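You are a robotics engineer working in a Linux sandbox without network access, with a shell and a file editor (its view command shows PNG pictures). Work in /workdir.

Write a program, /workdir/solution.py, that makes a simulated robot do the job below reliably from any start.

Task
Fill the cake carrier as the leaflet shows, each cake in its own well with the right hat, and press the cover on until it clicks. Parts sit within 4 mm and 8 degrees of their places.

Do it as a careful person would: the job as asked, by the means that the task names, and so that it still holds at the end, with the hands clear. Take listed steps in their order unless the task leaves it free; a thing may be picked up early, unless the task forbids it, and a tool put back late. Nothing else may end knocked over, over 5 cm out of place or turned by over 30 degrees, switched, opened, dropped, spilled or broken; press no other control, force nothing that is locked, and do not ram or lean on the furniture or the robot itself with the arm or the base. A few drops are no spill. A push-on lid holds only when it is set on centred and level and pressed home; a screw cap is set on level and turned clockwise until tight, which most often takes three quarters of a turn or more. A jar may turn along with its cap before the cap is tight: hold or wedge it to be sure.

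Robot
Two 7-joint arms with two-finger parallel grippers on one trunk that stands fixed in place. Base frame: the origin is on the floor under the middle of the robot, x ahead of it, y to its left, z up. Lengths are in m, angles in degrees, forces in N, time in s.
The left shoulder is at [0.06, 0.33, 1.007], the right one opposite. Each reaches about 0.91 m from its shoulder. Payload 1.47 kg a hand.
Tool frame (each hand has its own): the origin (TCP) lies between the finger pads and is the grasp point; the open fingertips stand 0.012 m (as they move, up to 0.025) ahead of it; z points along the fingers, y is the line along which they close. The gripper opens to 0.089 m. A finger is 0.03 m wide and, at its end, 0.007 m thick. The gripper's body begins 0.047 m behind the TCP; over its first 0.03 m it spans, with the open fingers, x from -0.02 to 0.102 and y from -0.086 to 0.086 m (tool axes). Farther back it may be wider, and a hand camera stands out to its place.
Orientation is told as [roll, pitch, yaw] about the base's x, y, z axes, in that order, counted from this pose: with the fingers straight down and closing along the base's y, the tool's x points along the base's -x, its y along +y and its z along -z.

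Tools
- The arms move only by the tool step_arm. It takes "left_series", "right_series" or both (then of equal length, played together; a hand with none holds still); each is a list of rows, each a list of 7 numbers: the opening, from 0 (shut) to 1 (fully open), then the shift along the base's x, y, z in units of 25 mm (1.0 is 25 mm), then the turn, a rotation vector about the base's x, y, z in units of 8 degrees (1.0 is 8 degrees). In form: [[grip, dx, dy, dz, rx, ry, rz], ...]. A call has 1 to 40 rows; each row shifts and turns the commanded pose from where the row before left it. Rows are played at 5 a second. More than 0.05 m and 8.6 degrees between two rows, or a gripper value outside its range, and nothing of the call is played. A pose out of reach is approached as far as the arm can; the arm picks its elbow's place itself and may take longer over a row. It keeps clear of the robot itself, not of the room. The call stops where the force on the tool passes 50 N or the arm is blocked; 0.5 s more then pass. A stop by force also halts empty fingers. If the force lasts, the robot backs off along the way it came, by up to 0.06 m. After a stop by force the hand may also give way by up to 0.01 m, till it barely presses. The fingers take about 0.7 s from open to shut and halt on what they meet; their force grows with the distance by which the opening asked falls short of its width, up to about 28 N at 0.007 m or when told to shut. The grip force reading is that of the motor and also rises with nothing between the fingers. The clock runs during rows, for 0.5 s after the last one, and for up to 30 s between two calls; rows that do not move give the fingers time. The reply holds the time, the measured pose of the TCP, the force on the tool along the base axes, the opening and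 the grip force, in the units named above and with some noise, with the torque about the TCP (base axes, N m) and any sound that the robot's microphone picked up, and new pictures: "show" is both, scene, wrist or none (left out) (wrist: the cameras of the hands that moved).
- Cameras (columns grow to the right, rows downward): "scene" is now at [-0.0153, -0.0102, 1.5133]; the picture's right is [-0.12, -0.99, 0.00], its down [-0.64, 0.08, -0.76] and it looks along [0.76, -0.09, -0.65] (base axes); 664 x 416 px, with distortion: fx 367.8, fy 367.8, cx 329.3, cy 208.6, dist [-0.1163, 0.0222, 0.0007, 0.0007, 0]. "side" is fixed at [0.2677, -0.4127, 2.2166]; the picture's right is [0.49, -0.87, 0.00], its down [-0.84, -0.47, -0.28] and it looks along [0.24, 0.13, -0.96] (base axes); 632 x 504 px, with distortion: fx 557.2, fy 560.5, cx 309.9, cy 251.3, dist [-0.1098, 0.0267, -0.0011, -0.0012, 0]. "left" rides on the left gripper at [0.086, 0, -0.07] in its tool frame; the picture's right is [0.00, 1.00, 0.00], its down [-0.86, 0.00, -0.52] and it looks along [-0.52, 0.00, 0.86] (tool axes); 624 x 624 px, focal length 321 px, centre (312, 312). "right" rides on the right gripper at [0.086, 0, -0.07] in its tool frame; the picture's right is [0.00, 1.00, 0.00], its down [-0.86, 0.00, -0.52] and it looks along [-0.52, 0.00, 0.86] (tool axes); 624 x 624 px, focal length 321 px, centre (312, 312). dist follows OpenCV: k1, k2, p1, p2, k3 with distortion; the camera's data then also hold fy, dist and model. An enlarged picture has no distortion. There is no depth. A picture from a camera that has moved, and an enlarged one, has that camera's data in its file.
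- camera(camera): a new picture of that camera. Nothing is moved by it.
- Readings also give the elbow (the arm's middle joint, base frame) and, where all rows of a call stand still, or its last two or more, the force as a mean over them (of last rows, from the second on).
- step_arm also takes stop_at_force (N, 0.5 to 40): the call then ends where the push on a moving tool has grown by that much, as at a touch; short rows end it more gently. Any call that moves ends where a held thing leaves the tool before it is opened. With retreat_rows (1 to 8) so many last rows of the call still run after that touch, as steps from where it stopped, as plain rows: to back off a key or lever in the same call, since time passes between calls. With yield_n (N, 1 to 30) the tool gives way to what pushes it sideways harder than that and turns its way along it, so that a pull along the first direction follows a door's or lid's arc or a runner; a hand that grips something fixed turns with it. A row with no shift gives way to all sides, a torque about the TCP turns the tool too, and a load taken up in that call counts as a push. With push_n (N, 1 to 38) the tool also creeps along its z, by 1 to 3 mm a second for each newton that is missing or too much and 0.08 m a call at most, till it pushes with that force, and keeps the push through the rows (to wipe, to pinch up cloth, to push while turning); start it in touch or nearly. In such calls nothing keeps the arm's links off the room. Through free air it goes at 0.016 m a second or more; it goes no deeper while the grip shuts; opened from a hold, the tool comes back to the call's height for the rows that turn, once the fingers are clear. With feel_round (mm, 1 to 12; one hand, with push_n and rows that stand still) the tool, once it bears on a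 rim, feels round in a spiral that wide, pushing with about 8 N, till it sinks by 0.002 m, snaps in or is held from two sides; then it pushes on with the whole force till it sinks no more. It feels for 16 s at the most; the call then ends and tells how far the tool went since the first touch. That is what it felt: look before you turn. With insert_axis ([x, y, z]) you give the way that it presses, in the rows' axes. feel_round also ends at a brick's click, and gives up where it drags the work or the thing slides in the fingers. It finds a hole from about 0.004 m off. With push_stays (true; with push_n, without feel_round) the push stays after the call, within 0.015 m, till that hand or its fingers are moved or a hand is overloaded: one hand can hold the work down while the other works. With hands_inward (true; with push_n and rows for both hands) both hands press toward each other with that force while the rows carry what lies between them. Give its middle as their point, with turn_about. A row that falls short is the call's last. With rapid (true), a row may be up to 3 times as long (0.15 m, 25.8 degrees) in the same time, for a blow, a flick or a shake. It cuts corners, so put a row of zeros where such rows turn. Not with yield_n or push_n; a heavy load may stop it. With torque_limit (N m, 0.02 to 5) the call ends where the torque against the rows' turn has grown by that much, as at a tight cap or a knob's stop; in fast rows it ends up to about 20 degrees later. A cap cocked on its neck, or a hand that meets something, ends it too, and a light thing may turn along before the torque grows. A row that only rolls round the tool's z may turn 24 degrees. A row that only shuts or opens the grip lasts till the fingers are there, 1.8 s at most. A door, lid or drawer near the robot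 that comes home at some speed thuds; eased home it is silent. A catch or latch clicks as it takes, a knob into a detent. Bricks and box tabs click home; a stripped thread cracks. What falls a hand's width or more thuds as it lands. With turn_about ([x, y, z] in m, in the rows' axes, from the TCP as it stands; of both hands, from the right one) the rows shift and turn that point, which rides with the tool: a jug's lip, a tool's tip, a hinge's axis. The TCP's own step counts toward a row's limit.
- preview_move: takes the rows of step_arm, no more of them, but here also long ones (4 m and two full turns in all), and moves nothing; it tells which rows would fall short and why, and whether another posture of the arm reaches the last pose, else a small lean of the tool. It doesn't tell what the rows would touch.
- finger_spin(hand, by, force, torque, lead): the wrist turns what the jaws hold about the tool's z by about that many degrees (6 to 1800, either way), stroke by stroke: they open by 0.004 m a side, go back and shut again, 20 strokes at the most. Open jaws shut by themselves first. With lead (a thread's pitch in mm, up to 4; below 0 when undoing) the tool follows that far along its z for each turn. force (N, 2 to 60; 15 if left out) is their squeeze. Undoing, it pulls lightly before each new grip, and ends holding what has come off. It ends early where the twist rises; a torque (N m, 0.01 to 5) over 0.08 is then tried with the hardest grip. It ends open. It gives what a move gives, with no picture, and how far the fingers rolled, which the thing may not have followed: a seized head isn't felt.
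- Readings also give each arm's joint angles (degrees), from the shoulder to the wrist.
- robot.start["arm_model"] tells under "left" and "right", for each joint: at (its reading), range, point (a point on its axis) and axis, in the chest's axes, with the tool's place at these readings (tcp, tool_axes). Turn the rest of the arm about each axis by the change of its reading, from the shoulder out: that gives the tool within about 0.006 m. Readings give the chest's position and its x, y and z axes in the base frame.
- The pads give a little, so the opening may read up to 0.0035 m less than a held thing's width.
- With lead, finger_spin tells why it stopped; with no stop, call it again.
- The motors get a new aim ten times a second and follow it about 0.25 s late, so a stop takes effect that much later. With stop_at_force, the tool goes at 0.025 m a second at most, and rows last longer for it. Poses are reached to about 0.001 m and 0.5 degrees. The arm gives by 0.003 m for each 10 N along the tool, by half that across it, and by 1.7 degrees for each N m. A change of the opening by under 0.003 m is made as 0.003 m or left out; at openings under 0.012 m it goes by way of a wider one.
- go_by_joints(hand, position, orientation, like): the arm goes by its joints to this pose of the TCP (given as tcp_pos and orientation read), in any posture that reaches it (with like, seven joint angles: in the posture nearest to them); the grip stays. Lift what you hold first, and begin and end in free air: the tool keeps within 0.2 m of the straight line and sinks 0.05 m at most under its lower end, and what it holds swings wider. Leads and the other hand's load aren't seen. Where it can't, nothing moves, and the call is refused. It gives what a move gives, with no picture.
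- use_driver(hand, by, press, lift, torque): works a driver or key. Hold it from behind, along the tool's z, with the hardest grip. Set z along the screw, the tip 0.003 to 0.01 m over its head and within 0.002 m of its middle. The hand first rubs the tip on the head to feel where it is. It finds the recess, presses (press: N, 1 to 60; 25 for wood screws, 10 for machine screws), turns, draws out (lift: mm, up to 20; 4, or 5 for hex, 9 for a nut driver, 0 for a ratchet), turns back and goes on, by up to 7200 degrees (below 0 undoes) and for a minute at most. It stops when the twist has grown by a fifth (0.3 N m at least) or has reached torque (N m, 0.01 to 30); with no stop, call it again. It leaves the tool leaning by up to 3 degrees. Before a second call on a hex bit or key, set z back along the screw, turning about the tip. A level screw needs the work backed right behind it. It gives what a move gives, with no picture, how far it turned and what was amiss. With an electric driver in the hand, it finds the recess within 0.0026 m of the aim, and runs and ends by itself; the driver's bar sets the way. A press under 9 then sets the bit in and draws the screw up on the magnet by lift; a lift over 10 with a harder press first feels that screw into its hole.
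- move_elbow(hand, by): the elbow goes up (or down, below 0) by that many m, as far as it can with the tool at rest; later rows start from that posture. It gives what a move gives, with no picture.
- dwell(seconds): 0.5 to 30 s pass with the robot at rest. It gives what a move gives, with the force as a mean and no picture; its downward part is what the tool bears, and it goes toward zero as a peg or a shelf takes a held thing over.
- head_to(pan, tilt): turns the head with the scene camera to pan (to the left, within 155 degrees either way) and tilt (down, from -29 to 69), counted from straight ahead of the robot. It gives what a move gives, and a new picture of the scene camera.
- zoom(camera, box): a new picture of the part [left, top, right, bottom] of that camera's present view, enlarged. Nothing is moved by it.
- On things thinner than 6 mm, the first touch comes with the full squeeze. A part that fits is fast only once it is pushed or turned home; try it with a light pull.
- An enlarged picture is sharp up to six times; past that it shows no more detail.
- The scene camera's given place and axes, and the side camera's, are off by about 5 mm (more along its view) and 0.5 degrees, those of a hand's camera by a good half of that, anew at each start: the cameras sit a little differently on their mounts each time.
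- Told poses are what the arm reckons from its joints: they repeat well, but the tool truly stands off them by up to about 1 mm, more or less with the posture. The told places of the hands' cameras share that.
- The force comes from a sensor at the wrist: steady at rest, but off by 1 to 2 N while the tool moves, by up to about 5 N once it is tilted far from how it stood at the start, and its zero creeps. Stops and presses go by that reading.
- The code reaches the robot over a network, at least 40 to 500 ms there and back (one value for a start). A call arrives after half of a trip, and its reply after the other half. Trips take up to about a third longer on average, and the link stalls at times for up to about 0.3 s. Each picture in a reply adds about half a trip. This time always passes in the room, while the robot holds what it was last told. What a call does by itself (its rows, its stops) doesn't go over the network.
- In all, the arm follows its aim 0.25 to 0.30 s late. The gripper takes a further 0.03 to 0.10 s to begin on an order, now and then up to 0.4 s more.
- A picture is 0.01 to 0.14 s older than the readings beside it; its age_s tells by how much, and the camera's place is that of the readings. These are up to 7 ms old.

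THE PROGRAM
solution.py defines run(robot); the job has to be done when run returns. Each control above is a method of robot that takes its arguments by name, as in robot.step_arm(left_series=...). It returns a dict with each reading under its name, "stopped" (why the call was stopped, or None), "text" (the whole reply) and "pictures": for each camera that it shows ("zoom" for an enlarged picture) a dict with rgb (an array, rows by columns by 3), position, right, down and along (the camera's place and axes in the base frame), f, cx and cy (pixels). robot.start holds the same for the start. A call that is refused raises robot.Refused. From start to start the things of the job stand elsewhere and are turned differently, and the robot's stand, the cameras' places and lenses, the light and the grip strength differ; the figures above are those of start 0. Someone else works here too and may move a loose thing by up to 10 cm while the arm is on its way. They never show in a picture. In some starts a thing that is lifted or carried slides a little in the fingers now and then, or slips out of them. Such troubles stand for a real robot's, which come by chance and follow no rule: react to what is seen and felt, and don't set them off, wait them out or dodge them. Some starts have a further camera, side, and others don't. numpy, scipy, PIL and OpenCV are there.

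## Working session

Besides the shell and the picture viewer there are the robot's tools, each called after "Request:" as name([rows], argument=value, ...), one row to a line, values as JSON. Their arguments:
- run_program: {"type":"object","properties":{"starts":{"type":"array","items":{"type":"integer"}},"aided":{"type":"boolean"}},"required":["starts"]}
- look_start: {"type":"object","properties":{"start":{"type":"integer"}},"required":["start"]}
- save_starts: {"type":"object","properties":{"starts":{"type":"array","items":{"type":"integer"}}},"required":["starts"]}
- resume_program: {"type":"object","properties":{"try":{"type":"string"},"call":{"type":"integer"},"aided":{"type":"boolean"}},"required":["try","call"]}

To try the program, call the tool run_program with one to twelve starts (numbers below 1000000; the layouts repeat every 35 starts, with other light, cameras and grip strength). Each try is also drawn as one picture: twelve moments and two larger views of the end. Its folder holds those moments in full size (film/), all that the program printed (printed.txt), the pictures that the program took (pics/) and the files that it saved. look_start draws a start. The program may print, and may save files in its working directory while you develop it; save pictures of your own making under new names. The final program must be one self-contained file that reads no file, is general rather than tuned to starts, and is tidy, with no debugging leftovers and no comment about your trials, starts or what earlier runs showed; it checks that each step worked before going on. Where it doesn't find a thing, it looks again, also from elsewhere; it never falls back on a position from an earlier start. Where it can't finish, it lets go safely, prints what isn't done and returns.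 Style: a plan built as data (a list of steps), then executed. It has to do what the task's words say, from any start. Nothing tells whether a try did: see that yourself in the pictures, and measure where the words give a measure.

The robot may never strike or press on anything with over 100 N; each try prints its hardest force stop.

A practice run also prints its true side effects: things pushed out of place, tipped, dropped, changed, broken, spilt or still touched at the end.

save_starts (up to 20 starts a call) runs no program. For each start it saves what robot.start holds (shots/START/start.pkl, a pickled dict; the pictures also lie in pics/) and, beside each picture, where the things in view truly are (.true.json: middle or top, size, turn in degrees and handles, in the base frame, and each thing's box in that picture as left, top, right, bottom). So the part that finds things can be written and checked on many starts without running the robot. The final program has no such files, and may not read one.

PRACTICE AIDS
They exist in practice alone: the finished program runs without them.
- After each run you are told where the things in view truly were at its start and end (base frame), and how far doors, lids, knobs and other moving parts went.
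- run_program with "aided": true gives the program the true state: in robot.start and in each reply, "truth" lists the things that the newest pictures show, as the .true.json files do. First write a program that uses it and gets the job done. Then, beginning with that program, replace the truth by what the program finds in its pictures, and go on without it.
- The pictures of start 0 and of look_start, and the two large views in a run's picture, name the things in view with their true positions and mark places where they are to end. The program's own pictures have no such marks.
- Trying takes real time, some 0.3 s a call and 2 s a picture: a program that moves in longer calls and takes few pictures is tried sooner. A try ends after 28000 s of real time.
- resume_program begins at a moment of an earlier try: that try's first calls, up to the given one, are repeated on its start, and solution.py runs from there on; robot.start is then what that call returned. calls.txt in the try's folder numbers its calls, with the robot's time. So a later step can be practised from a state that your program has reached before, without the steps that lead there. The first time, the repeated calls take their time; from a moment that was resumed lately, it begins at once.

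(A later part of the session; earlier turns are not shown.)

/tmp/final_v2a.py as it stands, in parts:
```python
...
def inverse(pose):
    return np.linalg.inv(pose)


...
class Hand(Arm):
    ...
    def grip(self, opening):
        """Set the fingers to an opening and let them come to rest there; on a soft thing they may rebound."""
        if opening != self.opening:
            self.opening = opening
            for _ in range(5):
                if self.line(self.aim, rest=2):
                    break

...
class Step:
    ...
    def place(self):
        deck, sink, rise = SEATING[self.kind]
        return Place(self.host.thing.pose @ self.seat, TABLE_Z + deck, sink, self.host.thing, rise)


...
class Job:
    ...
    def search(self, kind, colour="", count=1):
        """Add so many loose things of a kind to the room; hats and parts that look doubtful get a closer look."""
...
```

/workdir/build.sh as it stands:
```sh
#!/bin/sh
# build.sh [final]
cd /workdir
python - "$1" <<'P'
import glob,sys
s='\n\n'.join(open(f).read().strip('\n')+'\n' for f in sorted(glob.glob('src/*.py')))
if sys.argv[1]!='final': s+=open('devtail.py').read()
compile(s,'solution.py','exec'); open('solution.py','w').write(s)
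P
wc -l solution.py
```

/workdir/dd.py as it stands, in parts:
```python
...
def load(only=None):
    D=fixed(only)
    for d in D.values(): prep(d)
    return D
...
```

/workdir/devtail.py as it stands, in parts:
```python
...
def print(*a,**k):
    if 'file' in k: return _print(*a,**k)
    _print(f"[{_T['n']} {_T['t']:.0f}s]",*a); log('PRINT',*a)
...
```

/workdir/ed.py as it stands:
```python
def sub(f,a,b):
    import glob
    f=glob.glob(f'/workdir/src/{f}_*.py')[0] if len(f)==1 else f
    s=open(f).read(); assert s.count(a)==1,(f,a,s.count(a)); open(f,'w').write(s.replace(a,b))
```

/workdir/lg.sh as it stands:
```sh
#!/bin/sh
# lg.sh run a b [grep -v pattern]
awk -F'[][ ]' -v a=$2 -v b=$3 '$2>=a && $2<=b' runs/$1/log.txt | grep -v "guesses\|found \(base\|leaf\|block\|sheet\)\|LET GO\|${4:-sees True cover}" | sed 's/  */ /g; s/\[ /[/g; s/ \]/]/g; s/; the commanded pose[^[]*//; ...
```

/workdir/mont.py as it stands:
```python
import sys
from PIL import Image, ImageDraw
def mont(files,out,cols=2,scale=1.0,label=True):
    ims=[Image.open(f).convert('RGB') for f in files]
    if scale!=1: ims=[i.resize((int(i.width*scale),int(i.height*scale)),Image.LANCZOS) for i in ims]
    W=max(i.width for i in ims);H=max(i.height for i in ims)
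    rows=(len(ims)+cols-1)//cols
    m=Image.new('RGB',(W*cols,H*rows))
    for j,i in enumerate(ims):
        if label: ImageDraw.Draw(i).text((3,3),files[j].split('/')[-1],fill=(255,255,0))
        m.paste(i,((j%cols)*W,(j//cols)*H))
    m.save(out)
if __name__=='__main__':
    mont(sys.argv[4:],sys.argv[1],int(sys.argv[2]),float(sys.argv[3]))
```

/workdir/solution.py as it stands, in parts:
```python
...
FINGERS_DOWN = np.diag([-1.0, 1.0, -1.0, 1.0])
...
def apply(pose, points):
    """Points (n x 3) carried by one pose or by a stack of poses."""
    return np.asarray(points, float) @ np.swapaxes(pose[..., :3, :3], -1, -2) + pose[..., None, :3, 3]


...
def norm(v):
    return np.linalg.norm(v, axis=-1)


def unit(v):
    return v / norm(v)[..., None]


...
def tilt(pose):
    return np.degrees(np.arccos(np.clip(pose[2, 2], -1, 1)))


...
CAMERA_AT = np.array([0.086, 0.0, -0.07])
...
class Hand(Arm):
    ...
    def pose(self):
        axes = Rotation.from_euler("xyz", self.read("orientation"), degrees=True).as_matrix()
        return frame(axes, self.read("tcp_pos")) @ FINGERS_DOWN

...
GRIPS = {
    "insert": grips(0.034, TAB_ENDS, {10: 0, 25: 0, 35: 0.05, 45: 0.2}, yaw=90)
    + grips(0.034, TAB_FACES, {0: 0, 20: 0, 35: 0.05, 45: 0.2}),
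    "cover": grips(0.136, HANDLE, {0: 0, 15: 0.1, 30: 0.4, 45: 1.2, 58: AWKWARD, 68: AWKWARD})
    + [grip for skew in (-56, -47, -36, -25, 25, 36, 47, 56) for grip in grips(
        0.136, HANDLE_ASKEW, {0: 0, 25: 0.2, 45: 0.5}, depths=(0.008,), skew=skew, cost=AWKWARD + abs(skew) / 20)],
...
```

```bash
cd /workdir && python mont.py /tmp/h.png 4 0.6 runs/059_start1402/v/0284_hold*.jpg runs/059_start1402/v/0288_hold*.jpg runs/059_start1402/v/0380_hold*.jpg runs/059_start1402/v/0387_hold*.jpg
python - <<'P'
import re,glob,numpy as np
H=[];S=[]
for f in sorted(glob.glob('/workdir/runs/0[345]*/log.txt')):
    rev=False
    for l in open(f):
        if 'REVIEW' in l: rev=True
        elif ' DO ' in l or 'guesses' in l: rev=False
        m=re.search(r'\[(\d+) .*hold True (\w+) hat q([\d.]+) .* tilt (\d+) err \[(.*?)\] ttilt (\d+) shift \[(.*?)\] \[(.*?)\]',l)
        if m: H.append((f.split('/')[3],int(m[1]),float(m[3]),int(m[4]),int(m[6]),np.array(m[5].split(),float),np.array(m[8].split(),float)))
        m=re.search(r'sees True (\w+) hat q([\d.]+) at \[(.*?)\] tilt (\d+) err \[(.*?)\] ttilt (\d+)',l)
        if m and int(m[6])<4:
            at=np.array(m[3].split(),float); e=np.array(m[5].split(),float)
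            if abs(at[2]-e[2]/1000-.806)<.0015: S.append((rev,e[2]))
print(len(H))
for h in H:
    if abs(h[3]-h[4])>6 or np.abs(h[6]).max()>8: print(*h)
S=np.array(S)
for r in(0,1):
    z=S[S[:,0]==r,1]; print('review' if r else 'placed',len(z),np.percentile(z,[0,.5,2,10,50,90,98,99.5,100]).round(1))
P
```

```text
688
030_start13 781 0.46 103 103 [-0.5 -0.3 -0.3] [22.9  0.7 -4.3]
037_start18 380 0.68 116 104 [-0.8  1.4 -4.6] [ 0.2 12.3  0.3]
037_start3 433 0.48 103 103 [ 1.1 -0.3 -0.4] [16.7 -0.8 -5. ]
039_start22 428 0.62 120 102 [ 0.9  1.4 -4.1] [-0.  16.5  0.1]
039_start22 431 0.68 100 86 [-1.  -2.3 -3.6] [-0.1 -4.1  0.1]
040_start22 438 0.68 115 103 [-0.8 -1.8 -3.8] [-0.  11.5  0. ]
041_start1 282 0.68 114 106 [-0.1  0.7 -2.7] [-0.  10.5 -0. ]
041_start1 386 0.69 111 103 [-1.5  1.  -2.7] [0.1 7.6 0. ]
041_start17 532 0.43 7 22 [1.1 1.1 1.3] [0.8 6.6 1.8]
041_start17 540 0.9 15 15 [-0.6  0.2  1.4] [ 6.5 11.1  7.7]
044_start713 234 0.62 125 104 [ 0.7  0.9 -6.2] [ 0.  21.4 -0.1]
044_start713 238 0.72 100 82 [ 1.9  4.  -4.8] [-2.8 -3.3 -2.5]
044_start713 300 0.66 115 104 [ 0.   2.8 -4.3] [ 0.1 11.6  0. ]
044_start713 304 0.73 112 92 [ 1.9  2.8 -6. ] [-2.9  9.3 -2.9]
054_start18 410 0.91 117 103 [ 0.  -0.8 -2.2] [ 0.1 13.2  0.3]
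054_start18 456 0.88 127 103 [-0.4 -4.  -2.2] [-0.1 23.1 -0.1]
054_start18 459 0.95 104 80 [-0.  -3.1 -3.2] [-0.1  0.1 -0.1]
054_start700 301 1.05 113 104 [-2.   2.9 -4.2] [-0.   9.3 -0.1]
054_start708 430 0.84 117 110 [-0.8  1.7 -1.2] [-0.  13.4 -0. ]
055_start0 520 0.91 112 103 [-1.1  2.7 -4.5] [0.  8.9 0.1]
055_start4 474 1.0 115 102 [-3.4 -0.7 -5.3] [ 6.  11.3 -0.4]
055_start4 479 1.05 104 90 [ 4.4 -0.1 -4.9] [0.2 0.3 0.5]
055_start7 401 0.98 114 103 [ 1.9  1.1 -4.4] [ 0.2 10.8  0.2]
055_start7 897 1.05 115 104 [-1.   0.  -4.4] [ 0.4 10.9  0.5]
056_start12 536 0.56 123 103 [ 2.   2.6 -0.6] [-0.  19.2 -0.1]
056_start12 539 0.66 106 84 [ 1.2  1.3 -3.6] [0.  2.5 0.1]
056_start7 625 1.05 115 104 [-0.9  0.3 -4.7] [ 0.5 11.4  0.7]
057_start8 482 0.78 120 103 [ 1.2  0.3 -2.8] [ 0.1 16.8  0. ]
057_start8 485 0.54 86 87 [ 0.3 -0.5  0.2] [ -0.1 -17.   -0.3]
057_start8 488 0.78 120 104 [ 1.   0.6 -2.4] [ 0.1 17.3  0. ]
057_start8 491 0.52 86 87 [ 0.6 -0.9  0.3] [ -0.  -17.3  -0. ]
059_start1401 283 0.77 112 103 [ 0.7 -0.3 -1.7] [-0.   9.  -0.1]
059_start1401 386 1.05 113 104 [-1.   2.1 -4.3] [-0.1  8.9  0. ]
059_start1402 284 0.6 137 103 [ 6.4  0.4 -3.5] [-0.1 34.1 -0.2]
059_start1402 288 0.8 105 71 [-3.1  2.3 -6.1] [ 0.   1.8 -0.1]
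059_start1402 380 0.59 128 103 [ 2.7  0.6 -3.5] [-0.  24.8  0. ]
059_start1402 387 0.94 104 79 [-1.3 -1.8 -3.9] [ 0.1 -0.2  0. ]
059_start1402 532 0.77 118 103 [ 1.8 -0.9 -2.1] [ 0.1 15.1  0.1]
placed 407 [-2.9 -0.1  0.7  1.3  1.9  2.7  3.2  3.6  3.7]
review 645 [-6.3 -3.2 -1.5  0.1  1.9  3.4  4.1  4.6  5.1]
```

View /tmp/h.png

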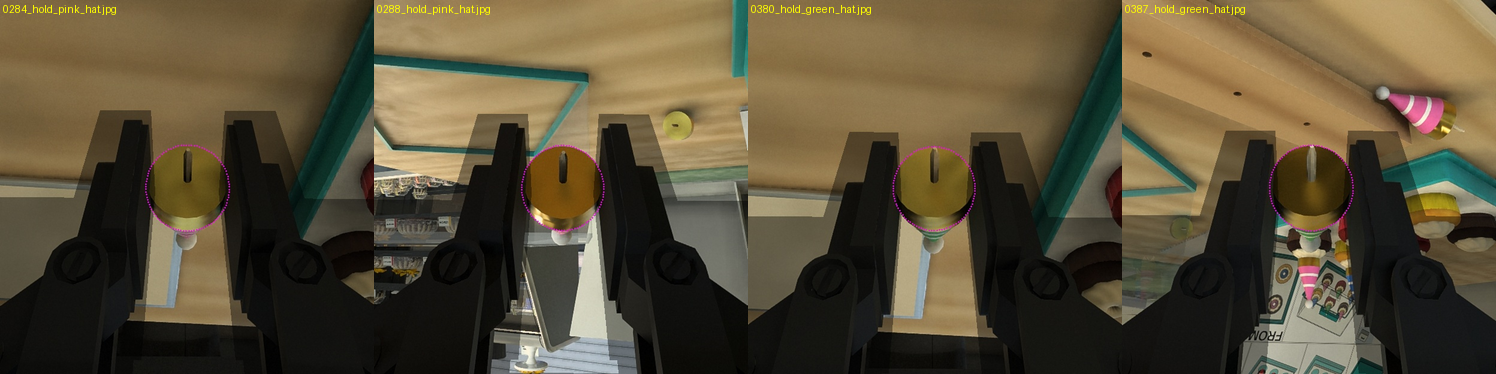

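```bash
cd /workdir && grep -n "def seated" -A12 src/f_job.py && python - <<'P'
import sys; sys.path.insert(0,'/workdir')
from solution import *
seen=set()
for g in GRIPS['hat']:
    eye=apply(g.pose,[CAMERA_AT])[0]
    seen.add((round(float(tilt(g.pose@FINGERS_DOWN))),g.width,round(float(-unit(eye)[2]),1)))
print(sorted(seen))
import glob,pickle,re
R=[]
for f in glob.glob('runs/05*/v/*hold_*hat.pkl'):
    d=pickle.load(open(f,'rb')); k,c,p=d['thing']; mid=apply(p,[[0,0,.016]])[0]
    T=[t for t in d['truth'] if c+' hat' in t['name']]
    if not T: continue
    t=min(T,key=lambda t:norm(mid-t['centre']))
    R.append((unit(p[:3,3]-d['pose'][:3,3])@p[:3,2],abs(tilt(p)-t['tilt'])))
R=np.array(R)
for a,b in zip((-1,-.5,0,.4,.6,.7,.8,.9),(-.5,0,.4,.6,.7,.8,.9,1)):
    e=R[(R[:,0]>=a)&(R[:,0]<b),1]
    if len(e): print(a,b,len(e),np.percentile(e,[50,90,100]).round(1))
P
```

```text
310:    def seated(self, thing, step, view):
311-        thing.pose = seat = step.place.pose
312-        fine = self.sees(thing, view, slack=SEATED_SLACK if thing.kind == "cake" else None)
313-        off = thing.pose[:3, 3] - seat[:3, 3]
314-        fine = fine and norm(off[:2]) < 0.004 and abs(off[2]) < 0.005 and tilt(thing.pose) < 8
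315-        if fine:
316-            thing.pose = planar(*thing.pose[:2, 3], heading(thing.pose[:, 0]), seat[2, 3])
317-        return fine
318-
319-    # ---- handling
320-
321-    def pick(self, thing, goal):
322-        """Take a thing up; gives where to put it: at the goal, or at a spot from which it can be taken there."""
[(45, 0.024, -1.0), (45, 0.024, -0.2), (45, 0.024, -0.1), (45, 0.024, -0.0), (60, 0.015, -1.0), (60, 0.015, -0.0), (60, 0.024, -1.0), (60, 0.024, -0.9), (60, 0.024, 0.1), (60, 0.024, 0.2), (60, 0.024, 0.3), (66, 0.024, -0.9), (72, 0.024, -0.9), (75, 0.024, -0.9), (75, 0.024, -0.8), (75, 0.024, 0.4), (75, 0.024, 0.5), (78, 0.024, -0.9), (78, 0.024, -0.8), (90, 0.015, -0.8), (90, 0.015, 0.5), (90, 0.024, -0.7), (90, 0.024, -0.6), (90, 0.024, 0.6), (90, 0.024, 0.7), (92, 0.003, -0.6), (92, 0.003, 0.8), (92, 0.024, -0.7), (92, 0.024, -0.6), (92, 0.024, 0.6), (92, 0.024, 0.7), (105, 0.003, -0.4), (105, 0.003, 0.9), (105, 0.024, -0.6), (105, 0.024, -0.5), (105, 0.024, -0.4), (105, 0.024, 0.8), (105, 0.024, 0.9), (110, 0.015, -0.6), (110, 0.015, 0.8), (120, 0.003, -0.1), (120, 0.003, 1.0), (120, 0.024, -0.3), (120, 0.024, -0.2), (120, 0.024, 0.9), (120, 0.024, 1.0), (135, 0.003, 0.1), (135, 0.003, 0.2), (135, 0.003, 1.0), (135, 0.024, -0.1), (135, 0.024, -0.0), (135, 0.024, 0.1), (135, 0.024, 1.0)]
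-1 -0.5 172 [0.5 1.1 2.4]
-0.5 0 23 [0.4 0.8 1.3]
0 0.4 2 [2.6 2.8 2.9]
0.4 0.6 3 [0.5 0.5 0.5]
0.6 0.7 3 [0.2 0.6 0.7]
0.7 0.8 6 [0.4 0.4 0.5]
0.8 0.9 12 [0.2 0.7 0.9]
0.9 1 26 [13.  25.  34.2]
```

```bash
cd /workdir && python - <<'P'
from ed import sub
sub('f','''        """See how the held thing really lies in the fingers."""
        load = self.load
        thing = load.thing
        thing.pose = load.hand.pose @ inverse(load.grip.pose)
''','''        """See how the held thing really lies in the fingers; tells whether the picture shows that."""
        load = self.load
        thing = load.thing
        thing.pose = load.hand.pose @ inverse(load.grip.pose)
        if thing.kind == "hat" and -unit(apply(load.grip.pose, [CAMERA_AT]))[0, 2] > FROM_BELOW:
            return False
''')
sub('f',"and abs(off[2]) < 0.005 and tilt","and -0.01 < off[2] < 0.006 and tilt")
sub('e',"sights @ place.pose[:3, 2] - 0.75, 0)","sights @ place.pose[:3, 2] - FROM_BELOW, 0)")
sub('e','''COVER_RISE = 0.115
''','''COVER_RISE = 0.115
# From this cosine between the line of sight and a thing's axis on, its underside hides how it is tilted.
FROM_BELOW = 0.75
''')
P
./build.sh
```

```text
2099 solution.py
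```

Request:
run_program(starts=[1402,1401,713,18], aided=true)

```text
start 1402: the program ran to its end; ended at 960 s after 535 calls; force stops 0; side effects: none; picture: runs/060_start1402/film.png
truly, at the start (base frame, m): teal carrier base middle [0.582, -0.187, 0.751], turned -9.0 degrees; white six well insert middle [0.69, 0.099, 0.761], turned -93.0 degrees; lemon bite cake middle [0.537, 0.111, 0.767], turned -95.0 degrees; blue hat pick middle [0.455, -0.67, 0.75], turned 116.0 degrees; red velvet bite cake middle [0.524, 0.329, 0.763], turned -114.0 degrees; green hat pick middle [0.387, -0.433, 0.751], turned 108.0 degrees; chocolate bite cake middle [0.74, 0.267, 0.763], turned -161.0 degrees; pink hat pick middle [0.41, -0.331, 0.751], turned -171.0 degrees; chocolate bite cake middle [0.546, -0.013, 0.767], turned 3.0 degrees; pink hat pick middle [0.497, -0.357, 0.751], turned 175.0 degrees; red velvet bite cake middle [0.421, 0.045, 0.767], turned 15.0 degrees; green hat pick middle [0.77, -0.351, 0.75], turned -128.0 degrees; lemon bite cake middle [0.455, 0.117, 0.767], turned -95.0 degrees; blue hat pick middle [0.501, -0.562, 0.75], turned 81.0 degrees; clear carrier cover middle [0.675, -0.528, 0.811], turned -42.0 degrees; pick block middle [0.439, -0.464, 0.752], turned -95.0 degrees
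truly, at the end (base frame, m): teal carrier base middle [0.586, -0.186, 0.751], turned -9.0 degrees; white six well insert middle [0.585, -0.186, 0.765], turned -9.0 degrees; lemon bite cake middle [0.666, -0.157, 0.767], turned -107.0 degrees; blue hat pick middle [0.667, -0.157, 0.806], turned -175.0 degrees; red velvet bite cake middle [0.593, -0.145, 0.767], turned 144.0 degrees; green hat pick middle [0.579, -0.224, 0.806], turned 157.0 degrees; chocolate bite cake middle [0.516, -0.133, 0.767], turned -132.0 degrees; pink hat pick middle [0.516, -0.133, 0.806], turned -43.0 degrees; chocolate bite cake middle [0.654, -0.236, 0.767], turned 20.0 degrees; pink hat pick middle [0.654, -0.236, 0.806], turned -151.0 degrees; red velvet bite cake middle [0.579, -0.224, 0.767], turned 37.0 degrees; green hat pick middle [0.592, -0.145, 0.806], turned -1.0 degrees; lemon bite cake middle [0.504, -0.213, 0.767], turned -102.0 degrees; blue hat pick middle [0.504, -0.212, 0.806], turned 99.0 degrees; clear carrier cover middle [0.586, -0.186, 0.815], turned -9.0 degrees; pick block middle [0.439, -0.464, 0.752], turned -95.0 degrees
[531 960s] The carrier is filled and its cover has clicked home.
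calls 531 sim 960s real 1234s cpu 67s mem 312

start 1401: the program ran to its end; ended at 901 s after 491 calls; force stops 0; side effects: none; picture: runs/060_start1401/film.png
truly, at the start (base frame, m): teal carrier base middle [0.615, -0.089, 0.751], turned -88.0 degrees; white six well insert middle [0.694, 0.209, 0.761], turned -97.0 degrees; lemon bite cake middle [0.548, 0.209, 0.767], turned -91.0 degrees; blue hat pick middle [0.449, -0.608, 0.751], turned -148.0 degrees; red velvet bite cake middle [0.43, 0.31, 0.766], turned -106.0 degrees; green hat pick middle [0.814, -0.303, 0.75], turned 157.0 degrees; chocolate bite cake middle [0.56, 0.418, 0.763], turned 99.0 degrees; pink hat pick middle [0.758, -0.026, 0.75], turned -2.0 degrees; chocolate bite cake middle [0.553, 0.139, 0.767], turned -88.0 degrees; pink hat pick middle [0.749, -0.188, 0.75], turned 9.0 degrees; red velvet bite cake middle [0.465, 0.122, 0.767], turned -91.0 degrees; green hat pick middle [0.564, -0.465, 0.75], turned -83.0 degrees; lemon bite cake middle [0.448, 0.216, 0.767], turned -75.0 degrees; blue hat pick middle [0.528, -0.283, 0.757], turned 69.0 degrees; clear carrier cover middle [0.723, -0.457, 0.811], turned -172.0 degrees; small baking sheet middle [0.507, 0.21, 0.742], turned -91.0 degrees
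truly, at the end (base frame, m): teal carrier base middle [0.618, -0.088, 0.751], turned -88.0 degrees; white six well insert middle [0.619, -0.088, 0.765], turned -88.0 degrees; lemon bite cake middle [0.662, -0.162, 0.767], turned -72.0 degrees; blue hat pick middle [0.577, -0.012, 0.806], turned 33.0 degrees; red velvet bite cake middle [0.58, -0.089, 0.767], turned -109.0 degrees; green hat pick middle [0.581, -0.089, 0.806], turned 9.0 degrees; chocolate bite cake middle [0.656, -0.011, 0.767], turned 49.0 degrees; pink hat pick middle [0.656, -0.01, 0.806], turned -142.0 degrees; chocolate bite cake middle [0.582, -0.165, 0.767], turned -172.0 degrees; pink hat pick middle [0.583, -0.164, 0.806], turned -53.0 degrees; red velvet bite cake middle [0.66, -0.086, 0.767], turned -142.0 degrees; green hat pick middle [0.66, -0.086, 0.806], turned -32.0 degrees; lemon bite cake middle [0.577, -0.013, 0.767], turned -34.0 degrees; blue hat pick middle [0.662, -0.163, 0.806], turned -55.0 degrees; clear carrier cover middle [0.618, -0.088, 0.815], turned -88.0 degrees; small baking sheet middle [0.507, 0.21, 0.742], turned -91.0 degrees
[490 901s] The carrier is filled and its cover has clicked home.
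calls 490 sim 901s real 1114s cpu 53s mem 328

start 713: the program ran to its end; ended at 953 s after 473 calls; force stops 0; side effects: none; picture: runs/060_start713/film.png
truly, at the start (base frame, m): teal carrier base middle [0.61, -0.168, 0.751], turned -99.0 degrees; white six well insert middle [0.699, 0.092, 0.761], turned -93.0 degrees; lemon bite cake middle [0.57, 0.116, 0.767], turned -75.0 degrees; blue hat pick middle [0.402, -0.426, 0.76], turned -100.0 degrees; red velvet bite cake middle [0.458, 0.264, 0.767], turned 154.0 degrees; green hat pick middle [0.407, -0.203, 0.75], turned 11.0 degrees; chocolate bite cake middle [0.559, 0.219, 0.767], turned -95.0 degrees; pink hat pick middle [0.66, -0.637, 0.751], turned -100.0 degrees; chocolate bite cake middle [0.543, 0.044, 0.767], turned -95.0 degrees; pink hat pick middle [0.502, -0.387, 0.751], turned -7.0 degrees; red velvet bite cake middle [0.424, 0.002, 0.766], turned 105.0 degrees; green hat pick middle [0.536, -0.655, 0.751], turned 15.0 degrees; lemon bite cake middle [0.47, 0.139, 0.767], turned -95.0 degrees; blue hat pick middle [0.408, -0.355, 0.759], turned -107.0 degrees; clear carrier cover middle [0.612, -0.477, 0.811], turned -96.0 degrees; small baking sheet middle [0.511, 0.135, 0.742], turned -95.0 degrees
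truly, at the end (base frame, m): teal carrier base middle [0.611, -0.167, 0.751], turned -99.0 degrees; white six well insert middle [0.611, -0.167, 0.765], turned -99.0 degrees; lemon bite cake middle [0.638, -0.249, 0.767], turned -84.0 degrees; blue hat pick middle [0.585, -0.086, 0.806], turned -52.0 degrees; red velvet bite cake middle [0.571, -0.161, 0.767], turned 138.0 degrees; green hat pick middle [0.651, -0.174, 0.806], turned -95.0 degrees; chocolate bite cake middle [0.662, -0.1, 0.767], turned -133.0 degrees; pink hat pick middle [0.663, -0.099, 0.806], turned -53.0 degrees; chocolate bite cake middle [0.559, -0.236, 0.767], turned -165.0 degrees; pink hat pick middle [0.56, -0.236, 0.806], turned -27.0 degrees; red velvet bite cake middle [0.651, -0.174, 0.767], turned 42.0 degrees; green hat pick middle [0.572, -0.161, 0.806], turned -50.0 degrees; lemon bite cake middle [0.584, -0.086, 0.767], turned -45.0 degrees; blue hat pick middle [0.638, -0.249, 0.806], turned -104.0 degrees; clear carrier cover middle [0.611, -0.167, 0.815], turned 81.0 degrees; pick block middle [0.441, -0.456, 0.752], turned -95.0 degrees
[470 953s] The carrier is filled and its cover has clicked home.
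calls 470 sim 953s real 1179s cpu 56s mem 330

start 18: the program ran to its end; ended at 1167 s after 555 calls; force stops 0; side effects: none; picture: runs/060_start18/film.png
truly, at the start (base frame, m): teal carrier base middle [0.529, 0.039, 0.751], turned -84.0 degrees; white six well insert middle [0.553, 0.309, 0.761], turned 87.0 degrees; lemon bite cake middle [0.404, 0.35, 0.767], turned -87.0 degrees; blue hat pick middle [0.518, -0.452, 0.75], turned -173.0 degrees; red velvet bite cake middle [0.307, 0.472, 0.767], turned 122.0 degrees; green hat pick middle [0.495, -0.254, 0.752], turned -63.0 degrees; chocolate bite cake middle [0.4, 0.482, 0.767], turned 86.0 degrees; pink hat pick middle [0.497, -0.219, 0.75], turned -128.0 degrees; chocolate bite cake middle [0.408, 0.262, 0.767], turned -87.0 degrees; pink hat pick middle [0.312, 0.059, 0.751], turned 60.0 degrees; red velvet bite cake middle [0.308, 0.195, 0.765], turned -113.0 degrees; green hat pick middle [0.339, -0.421, 0.758], turned -10.0 degrees; lemon bite cake middle [0.322, 0.346, 0.767], turned -87.0 degrees; blue hat pick middle [0.408, -0.147, 0.751], turned 86.0 degrees; clear carrier cover middle [0.649, -0.239, 0.811], turned -9.0 degrees; small baking sheet middle [0.363, 0.348, 0.742], turned -87.0 degrees
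truly, at the end (base frame, m): teal carrier base middle [0.532, 0.04, 0.751], turned -84.0 degrees; white six well insert middle [0.532, 0.041, 0.765], turned 96.0 degrees; lemon bite cake middle [0.581, -0.031, 0.767], turned -118.0 degrees; blue hat pick middle [0.484, 0.112, 0.806], turned -50.0 degrees; red velvet bite cake middle [0.572, 0.045, 0.767], turned 81.0 degrees; green hat pick middle [0.492, 0.036, 0.806], turned 36.0 degrees; chocolate bite cake middle [0.502, -0.04, 0.767], turned 43.0 degrees; pink hat pick middle [0.501, -0.039, 0.806], turned -65.0 degrees; chocolate bite cake middle [0.564, 0.122, 0.767], turned -127.0 degrees; pink hat pick middle [0.565, 0.122, 0.806], turned -51.0 degrees; red velvet bite cake middle [0.493, 0.036, 0.767], turned 34.0 degrees; green hat pick middle [0.573, 0.045, 0.806], turned -42.0 degrees; lemon bite cake middle [0.484, 0.112, 0.767], turned -131.0 degrees; blue hat pick middle [0.581, -0.032, 0.806], turned -122.0 degrees; clear carrier cover middle [0.532, 0.04, 0.815], turned 96.0 degrees; small baking sheet middle [0.363, 0.348, 0.742], turned -87.0 degrees
[115 259s] the red velvet cake slipped out of the fingers
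[551 1166s] The carrier is filled and its cover has clicked home.
calls 551 sim 1166s real 1379s cpu 95s mem 330
```

```bash
cd /workdir && ./build.sh final && awk 'length>120' solution.py; cp solution.py /tmp/final_v3.py; md5sum solution.py; W=200 ./lg.sh 060_start18 100 150 | grep -v "hat"; grep -h "hold True.*cake" runs/05[49]*/log.txt runs/060*/log.txt | awk '{print $(NF-1),$NF}' | python -c "
import sys,numpy as np
a=np.loadtxt(sys.stdin); print(len(a)); print(np.percentile(a,[0,5,50,95,100],axis=0))"
```

```text
1991 solution.py
cd533476259dfd8f51c84c6d2bbd4261  solution.py
[101] sees True lemon cake q0.87 at [0.58 -0.032 0.767] tilt 1 err [0.7 0. 0.3] ttilt 0
[103] DO red velvet cake
[103] transfer red velvet cake [0.309 0.195 0.768] 1.3 left lean 10 w0.046 cost 0.8 tool-tilt 6 
[103] transfer red velvet cake [0.307 0.472 0.768] 1.8 left lean 10 w0.046 cost 1.2 tool-tilt 10 
[103] transfer red velvet cake [0.309 0.195 0.768] 1.3 left lean 10 w0.046 cost 0.8 tool-tilt 6 
[107] sees True red velvet cake q0.91 at [0.309 0.195 0.766] tilt 7 err [0.7 -0.5 0.6] ttilt 7
[110] lower short 0.8 xy [0. -0.] ang 0.5 F [0.2 0.1 0.1] w 0.0662
[112] ! step_arm stopped in row 8 (left hand): the held thing left the tool[] [[0.2, 0.1, 0.1], [-0.8, -0.4, -0.9]]
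[115] NOT HOLDING 0.0461 0.1
[115] PRINT the red velvet cake slipped out of the fingers
[117] NOT HOLDING 0.0461 0.1
[119] NOT HOLDING 0.0461 0.0
[123] SURVEY
[132] found cover q0.72 at [0.651 -0.239 0.811] tilt 0 err [2.1 0.3 -0.] ttilt 0 dyaw -0.3
[132] REVIEW
[135] sees True base q0.98 at [0.531 0.039 0.751] tilt 0 err [0.7 0.2 -0.] ttilt 0 dyaw 0.4
[135] sees True insert q1.00 at [0.531 0.039 0.765] tilt 0 err [0.8 0.1 -0.1] ttilt 0 dyaw -0.4
[135] sees True lemon cake q0.97 at [0.581 -0.032 0.767] tilt 0 err [1.6 -0.4 0.4] ttilt 0
[138] closer red velvet cake [0.278 0.159 0.765] 1 ['red velvet cake q0.89 at [0.281 0.161 0.765] tilt 83 err [0.8 -0.3 0.8] ttilt 81']
[138] found red velvet cake q0.89 at [0.281 0.161 0.765] tilt 83 err [0.8 -0.3 0.8] ttilt 81
[138] found red velvet cake q0.74 at [0.306 0.472 0.766] tilt 2 err [-0.5 0.3 -0.7] ttilt 0
[138] found chocolate cake q0.90 at [0.4 0.483 0.766] tilt 3 err [0.3 0.6 -1.3] ttilt 0
[138] found chocolate cake q0.88 at [0.409 0.263 0.768] tilt 2 err [0.8 0.8 0.9] ttilt 0
[138] found lemon cake q0.78 at [0.322 0.346 0.767] tilt 1 err [-0.3 0.3 0.] ttilt 0
85
[[0.0448 1.3   ]
 [0.0455 1.6   ]
 [0.046  2.5   ]
 [0.0468 3.3   ]
 [0.0468 3.6   ]]
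```

```bash
cd /workdir && grep -H "slipped\|missed" runs/0[34][0-9]_*/printed.txt runs/054*/printed.txt runs/05[89]*/printed.txt runs/06*/printed.txt | sed 's/runs\///; s/\/printed.txt//' | cut -c1-110; ls -d runs/03[0-9]_* runs/04[0-3]_* | wc -l
```

```text
030_start0:[125 242s] the grip on the chocolate cake missed
030_start0:[179 346s] the chocolate cake slipped out of the fingers
030_start0:[402 777s] the green hat slipped out of the fingers
030_start0:[673 1379s] the cover slipped out of the fingers
030_start1:[54 88s] the insert slipped out of the fingers
030_start1:[420 692s] the blue hat slipped out of the fingers
030_start12:[57 104s] the insert slipped out of the fingers
030_start12:[214 352s] the chocolate cake slipped out of the fingers
030_start12:[367 622s] the chocolate cake slipped out of the fingers
030_start13:[259 480s] the pink hat slipped out of the fingers
030_start13:[466 878s] the green hat slipped out of the fingers
030_start13:[656 1290s] the blue hat slipped out of the fingers
030_start17:[644 1142s] the grip on the pink hat missed
030_start2:[179 346s] the lemon cake slipped out of the fingers
030_start2:[268 514s] the chocolate cake slipped out of the fingers
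030_start2:[399 762s] the blue hat slipped out of the fingers
030_start2:[615 1235s] the grip on the blue hat missed
030_start2:[685 1403s] the chocolate cake slipped out of the fingers
030_start3:[58 106s] the insert slipped out of the fingers
030_start3:[128 218s] the lemon cake slipped out of the fingers
030_start3:[333 575s] the lemon cake slipped out of the fingers
030_start3:[614 1111s] the pink hat slipped out of the fingers
030_start3:[1069 2147s] the grip on the lemon cake missed
030_start4:[180 307s] the lemon cake slipped out of the fingers
030_start4:[367 638s] the green hat slipped out of the fingers
030_start4:[1141 2310s] the cover slipped out of the fingers
030_start6:[72 148s] the grip on the insert missed
030_start6:[148 286s] the lemon cake slipped out of the fingers
030_start6:[303 567s] the red velvet cake slipped out of the fingers
030_start7:[100 212s] the red velvet cake slipped out of the fingers
030_start7:[391 801s] the grip on the chocolate cake missed
030_start7:[631 1372s] the pink hat slipped out of the fingers
030_start7:[681 1492s] the pink hat slipped out of the fingers
030_start7:[897 2040s] the cover slipped out of the fingers
030_start9:[258 519s] the blue hat slipped out of the fingers
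031_start0:[133 254s] the chocolate cake slipped out of the fingers
031_start0:[360 692s] the green hat slipped out of the fingers
031_start0:[661 1306s] the cover slipped out of the fingers
031_start12:[58 107s] the insert slipped out of the fingers
031_start12:[188 319s] the chocolate cake slipped out of the fingers
031_start12:[272 457s] the chocolate cake slipped out of the fingers
031_start12:[458 766s] the green hat slipped out of the fingers
031_start2:[216 409s] the chocolate cake slipped out of the fingers
031_start2:[345 657s] the blue hat slipped out of the fingers
031_start2:[540 1055s] the grip on the blue hat missed
031_start4:[184 318s] the lemon cake slipped out of the fingers
031_start4:[367 634s] the green hat slipped out of the fingers
031_start4:[679 1193s] the cover slipped out of the fingers
031_start7:[100 215s] the red velvet cake slipped out of the fingers
031_start7:[475 1027s] the pink hat slipped out of the fingers
031_start7:[611 1342s] the chocolate cake slipped out of the fingers
031_start7:[787 1717s] the cover slipped out of the fingers
031_start9:[253 511s] the blue hat slipped out of the fingers
033_start7:lemon [0.505 0.334 0.768] 0.043   c3.9 q0.96 w44.9 F3.8 | c0.2L < the lemon cake missed> | c2.6 q0.
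037_start3:[133 241s] the grip on the chocolate cake missed
039_start20:[482 895s] the grip on the green hat missed
042_start25:the green hat slipped out of the fingers
042_start28:the grip on the lemon cake missed
042_start28:the pink hat slipped out of the fingers
042_start30:the grip on the insert missed
042_start32:the grip on the cover missed
042_start33:the grip on the chocolate cake missed
042_start34:the insert slipped out of the fingers
043_start711:the lemon cake slipped out of the fingers
043_start711:the lemon cake slipped out of the fingers
043_start711:the lemon cake slipped out of the fingers
043_start711:the grip on the lemon cake missed
043_start711:the lemon cake slipped out of the fingers
043_start713:the grip on the lemon cake missed
054_start18:[106 232s] the red velvet cake slipped out of the fingers
054_start3:[134 248s] the grip on the chocolate cake missed
058_start1401:the grip on the lemon cake missed
058_start1402:the red velvet cake slipped out of the fingers
060_start18:[115 259s] the red velvet cake slipped out of the fingers
79
```

```bash
cd /workdir && sed -n '185,222p' runs/058_start1402/calls.txt | awk '{printf "%s:%s:%s ",$1,$2,substr($4,1,4)}'; echo; cat gripstats.py; ls runs/058_start1402/pics | grep png | awk -F_ '$1>165 && $1<240' | tr '\n' ' '; ls -d runs/04[4-9]* runs/05[0-3]* | tr '\n' ' '
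```

```text
185:324.7:go_b 186:325.6:step 187:325.6:zoom 188:330.1:go_b 189:333.6:go_b 190:334.5:step 191:334.5:zoom 192:336.6:go_b 193:337.5:step 194:337.6:zoom 195:344.2:go_b 196:345.1:step 197:345.2:zoom 198:350.3:go_b 199:351.1:step 200:351.2:zoom 201:355.2:go_b 202:356.0:step 203:356.1:zoom 204:358.9:go_b 205:359.7:step 206:359.8:zoom 207:371.4:go_b 208:372.8:step 209:375.1:go_b 210:376.8:go_b 211:377.6:step 212:377.7:zoom 213:378.8:step 214:381.6:step 215:386.7:step 216:388.2:step 217:390.4:step 218:393.0:go_b 219:396.5:go_b 220:398.3:go_b 221:399.1:step 222:399.2:zoom 
import re,glob,sys
from collections import defaultdict
S=defaultdict(lambda:[0,0]); ev=[]
for f in sorted(glob.glob('runs/0[2-9]*/log.txt')):
    n=int(f[5:8])
    if n<int(sys.argv[1]) or n in(30,31): continue
    cur=None
    for l in open(f):
        m=re.search(r'transfer \w+ hat (\[.*?\]) \S+ (\w+) lean (\d+) w(\S+) cost (\S+) tool-tilt (\d+)',l)
        if m: cur=m; counted=False; continue
        if 'transfer' in l or 'SURVEY' in l: cur=None
        if cur:
            k=(cur[4],'awk' if float(cur[5])>6 else '', 'lie' if int(cur[3])>80 else 'up')
            if 'lower short' in l and not counted: S[k][0]+=1; counted=True; ev+= [(f[5:-8],l[:6],'use',cur[0][9:])] if cur[4]!='0.024' or k[1] else []
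            if counted and ('PRINT' in l): S[k][1]+=1; ev.append((f[5:-8],l[:100].strip(),cur[0][9:])); cur=None
for k,v in sorted(S.items()): print(k,v)
for e in ev: print(*e)
169_zoom.png 173_zoom.png 179_zoom.png 201_right.png 203_left.png 205_left.png 209_right.png 212_zoom.png 218_zoom.png 221_zoom.png 225_zoom.png 229_zoom.png 232_zoom.png 235_zoom.png 239_zoom.png runs/044_start700 runs/044_start708 runs/044_start711 runs/044_start713 runs/045_start711 runs/046_start711 runs/047_start711 runs/048_start708 runs/049_start708 runs/050_start12 runs/050_start2 runs/050_start6 runs/050_start7 runs/050_start700 runs/050_start711 runs/051_start711 runs/052_start711 runs/053_start12 runs/053_start6 runs/053_start7 runs/053_start711 runs/053_start713 
```

```bash
cd /workdir && W=200 ./lg.sh 054_start18 78 110 | grep -v "hat"; echo; grep -h "hold True.*cake\|left the tool\|PRINT" runs/054_start18/log.txt runs/037_start18/log.txt runs/060_start18/log.txt | sed 's/  */ /g' | cut -c1-190
```

```text
[78] lower short 0.5 xy [0.6 0.1] ang 0.3 F [0.2 0.3 0.1] w 0.0659
[83] hold True lemon cake q0.75 at [0.578 -0.031 0.847] tilt 1 err [0.9 -0.3 0.9] ttilt 1 shift [-0.5 0.1 -0.4] [-0.3 -0.1 -0.4] w 0.0464 2.5
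[85] sees True insert q1.00 at [0.53 0.039 0.765] tilt 0 err [1. -1. -0.2] ttilt 0 dyaw 0.1
[88] lower short 1.2 xy [0.6 -0.3] ang 0.4 F [0. -0.4 2.] w 0.0464
[92] sees True lemon cake q0.86 at [0.579 -0.032 0.767] tilt 1 err [0.8 -0.1 0.3] ttilt 0
[94] DO red velvet cake
[94] transfer red velvet cake [0.309 0.194 0.769] 1.3 left lean 10 w0.046 cost 0.8 tool-tilt 6 
[94] transfer red velvet cake [0.307 0.472 0.768] 1.9 left lean 10 w0.046 cost 1.4 tool-tilt 11 
[94] transfer red velvet cake [0.309 0.194 0.769] 1.3 left lean 10 w0.046 cost 0.8 tool-tilt 6 
[98] sees True red velvet cake q0.87 at [0.309 0.194 0.766] tilt 8 err [0.7 -0.5 0.6] ttilt 7
[101] lower short -1.3 xy [0.2 -0.3] ang 0.5 F [0.2 -0.1 -0.1] w 0.0662
[103] ! step_arm stopped in row 6 (left hand): the held thing left the tool[] [[0.2, 0.1, -0.5], [-0.8, -0.3, -1.1]]
[106] NOT HOLDING 0.0457 0.0
[106] PRINT the red velvet cake slipped out of the fingers
[108] NOT HOLDING 0.0457 0.0
[110] NOT HOLDING 0.0457 0.1

[83 186s] hold True lemon cake q0.75 at [ 0.578 -0.031 0.847] tilt 1 err [ 0.9 -0.3 0.9] ttilt 1 shift [-0.5 0.1 -0.4] [-0.3 -0.1 -0.4] w 0.0464 2.5
[103 226s] ! step_arm stopped in row 6 (left hand): the held thing left the tool; the commanded pose is now the measured one [] [[0.2, 0.1, -0.5], [-0.8, -0.3, -1.1]]
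[106 232s] PRINT the red velvet cake slipped out of the fingers
[169 385s] hold True red velvet cake q0.65 at [0.57 0.043 0.849] tilt 0 err [ 0.9 -0.4 0.8] ttilt 1 shift [ 0.8 0.1 -1.6] [-0. -0.5 -0. ] w 0.0461 2.7
[196 439s] hold True chocolate cake q0.81 at [ 0.5 -0.041 0.846] tilt 0 err [ 0.7 -0.1 0.9] ttilt 1 shift [0.3 0. 0.3] [-0.2 -0.3 -0.8] w 0.0461 2.3
[219 484s] hold True chocolate cake q0.84 at [0.562 0.118 0.846] tilt 1 err [ 0. -0.8 0.8] ttilt 1 shift [-0.3 0.1 0.3] [-0.8 0. -0.7] w 0.0468 3.2
[244 533s] hold True red velvet cake q0.72 at [0.49 0.034 0.846] tilt 0 err [ 0.4 0.2 -0.2] ttilt 1 shift [-0.4 0.2 0.1] [-0.6 -0.3 -0.6] w 0.0464 3.6
[271 588s] hold True lemon cake q0.76 at [0.483 0.111 0.846] tilt 1 err [ 0.1 -0.4 1.1] ttilt 1 shift [0.8 0.1 0.3] [-0.3 0.5 -0.4] w 0.0468 3.4
[518 1101s] PRINT The carrier is filled and its cover has clicked home.
[72 149s] hold True lemon cake q0.81 at [ 0.581 -0.032 0.846] tilt 1 err [ 1.5 -1. 2.1] ttilt 1 shift [ 1.2 -0. 0.1] [ 0.3 0.5 -0.6] w 0.0425 7.9
[95 194s] hold True red velvet cake q0.79 at [0.571 0.043 0.846] tilt 0 err [0.8 0.4 1. ] ttilt 1 shift [ 0.4 0.1 -0.1] [0.2 0. 0.1] w 0.0428 8.3
[119 241s] hold True chocolate cake q0.79 at [ 0.501 -0.041 0.847] tilt 1 err [ 1.5 -1.1 2.1] ttilt 1 shift [ 1.1 0. -0.4] [-0.4 0.2 -0.5] w 0.0428 8.2
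[142 284s] hold True chocolate cake q0.90 at [0.562 0.118 0.846] tilt 1 err [ 1.1 -1.7 2.2] ttilt 1 shift [ 0.7 0.1 -0.4] [-1. -0.1 -0.7] w 0.0428 7.6
[167 331s] hold True red velvet cake q0.74 at [0.492 0.034 0.846] tilt 1 err [ 0.7 -0.1 1.1] ttilt 2 shift [ 0.7 0.3 -0.2] [-1.1 -0.1 -0.5] w 0.0428 8.6
[190 375s] hold True lemon cake q0.85 at [0.483 0.109 0.848] tilt 1 err [ 1.5 -1.5 2.5] ttilt 1 shift [ 1.9 0. -1.5] [-0.6 0.7 -1.1] w 0.0428 8.5
[440 896s] PRINT The carrier is filled and its cover has clicked home.
[92 214s] hold True lemon cake q0.80 at [ 0.579 -0.031 0.846] tilt 1 err [ 0.9 -0.1 0.7] ttilt 1 shift [-0.5 0.1 0. ] [-0.5 -0.7 -0.3] w 0.0464 3.4
[112 255s] ! step_arm stopped in row 8 (left hand): the held thing left the tool; the commanded pose is now the measured one [] [[0.2, 0.1, 0.1], [-0.8, -0.4, -0.9]]
[115 259s] PRINT the red velvet cake slipped out of the fingers
[187 429s] hold True red velvet cake q0.72 at [0.57 0.043 0.845] tilt 1 err [-0.1 0.4 -0.3] ttilt 1 shift [-0.6 0.2 0.9] [-0.7 -0.1 -0.5] w 0.0464 2.8
[212 477s] hold True chocolate cake q0.80 at [ 0.499 -0.041 0.846] tilt 0 err [1.1 0.3 1.3] ttilt 1 shift [-0.7 0.1 -0.3] [-0.5 -0.4 -0.6] w 0.0468 2.7
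[235 520s] hold True chocolate cake q0.93 at [0.563 0.118 0.848] tilt 2 err [ 1.1 -0.5 1.5] ttilt 2 shift [ 0.4 0. -1.3] [-1.3 0.4 -0.2] w 0.0468 2.0
[259 565s] hold True red velvet cake q0.80 at [0.551 0.238 0.84 ] tilt 1 err [ 0.7 0.1 -0.3] ttilt 1 shift [-2. 0.1 2.3] [ 2.4 -0.1 -1.1] w 0.0468 3.1
[276 602s] hold True red velvet cake q0.80 at [0.492 0.034 0.846] tilt 0 err [ 0.6 -0. 1.1] ttilt 1 shift [-0.4 0.3 0.1] [-0.2 -0.1 -0.3] w 0.0468 2.5
[303 655s] hold True lemon cake q0.66 at [0.483 0.11 0.847] tilt 1 err [0.9 0.1 1.5] ttilt 1 shift [ 0.6 0.1 -0.1] [-0.6 0.8 -0.2] w 0.0464 2.4
[551 1166s] PRINT The carrier is filled and its cover has clicked home.
```

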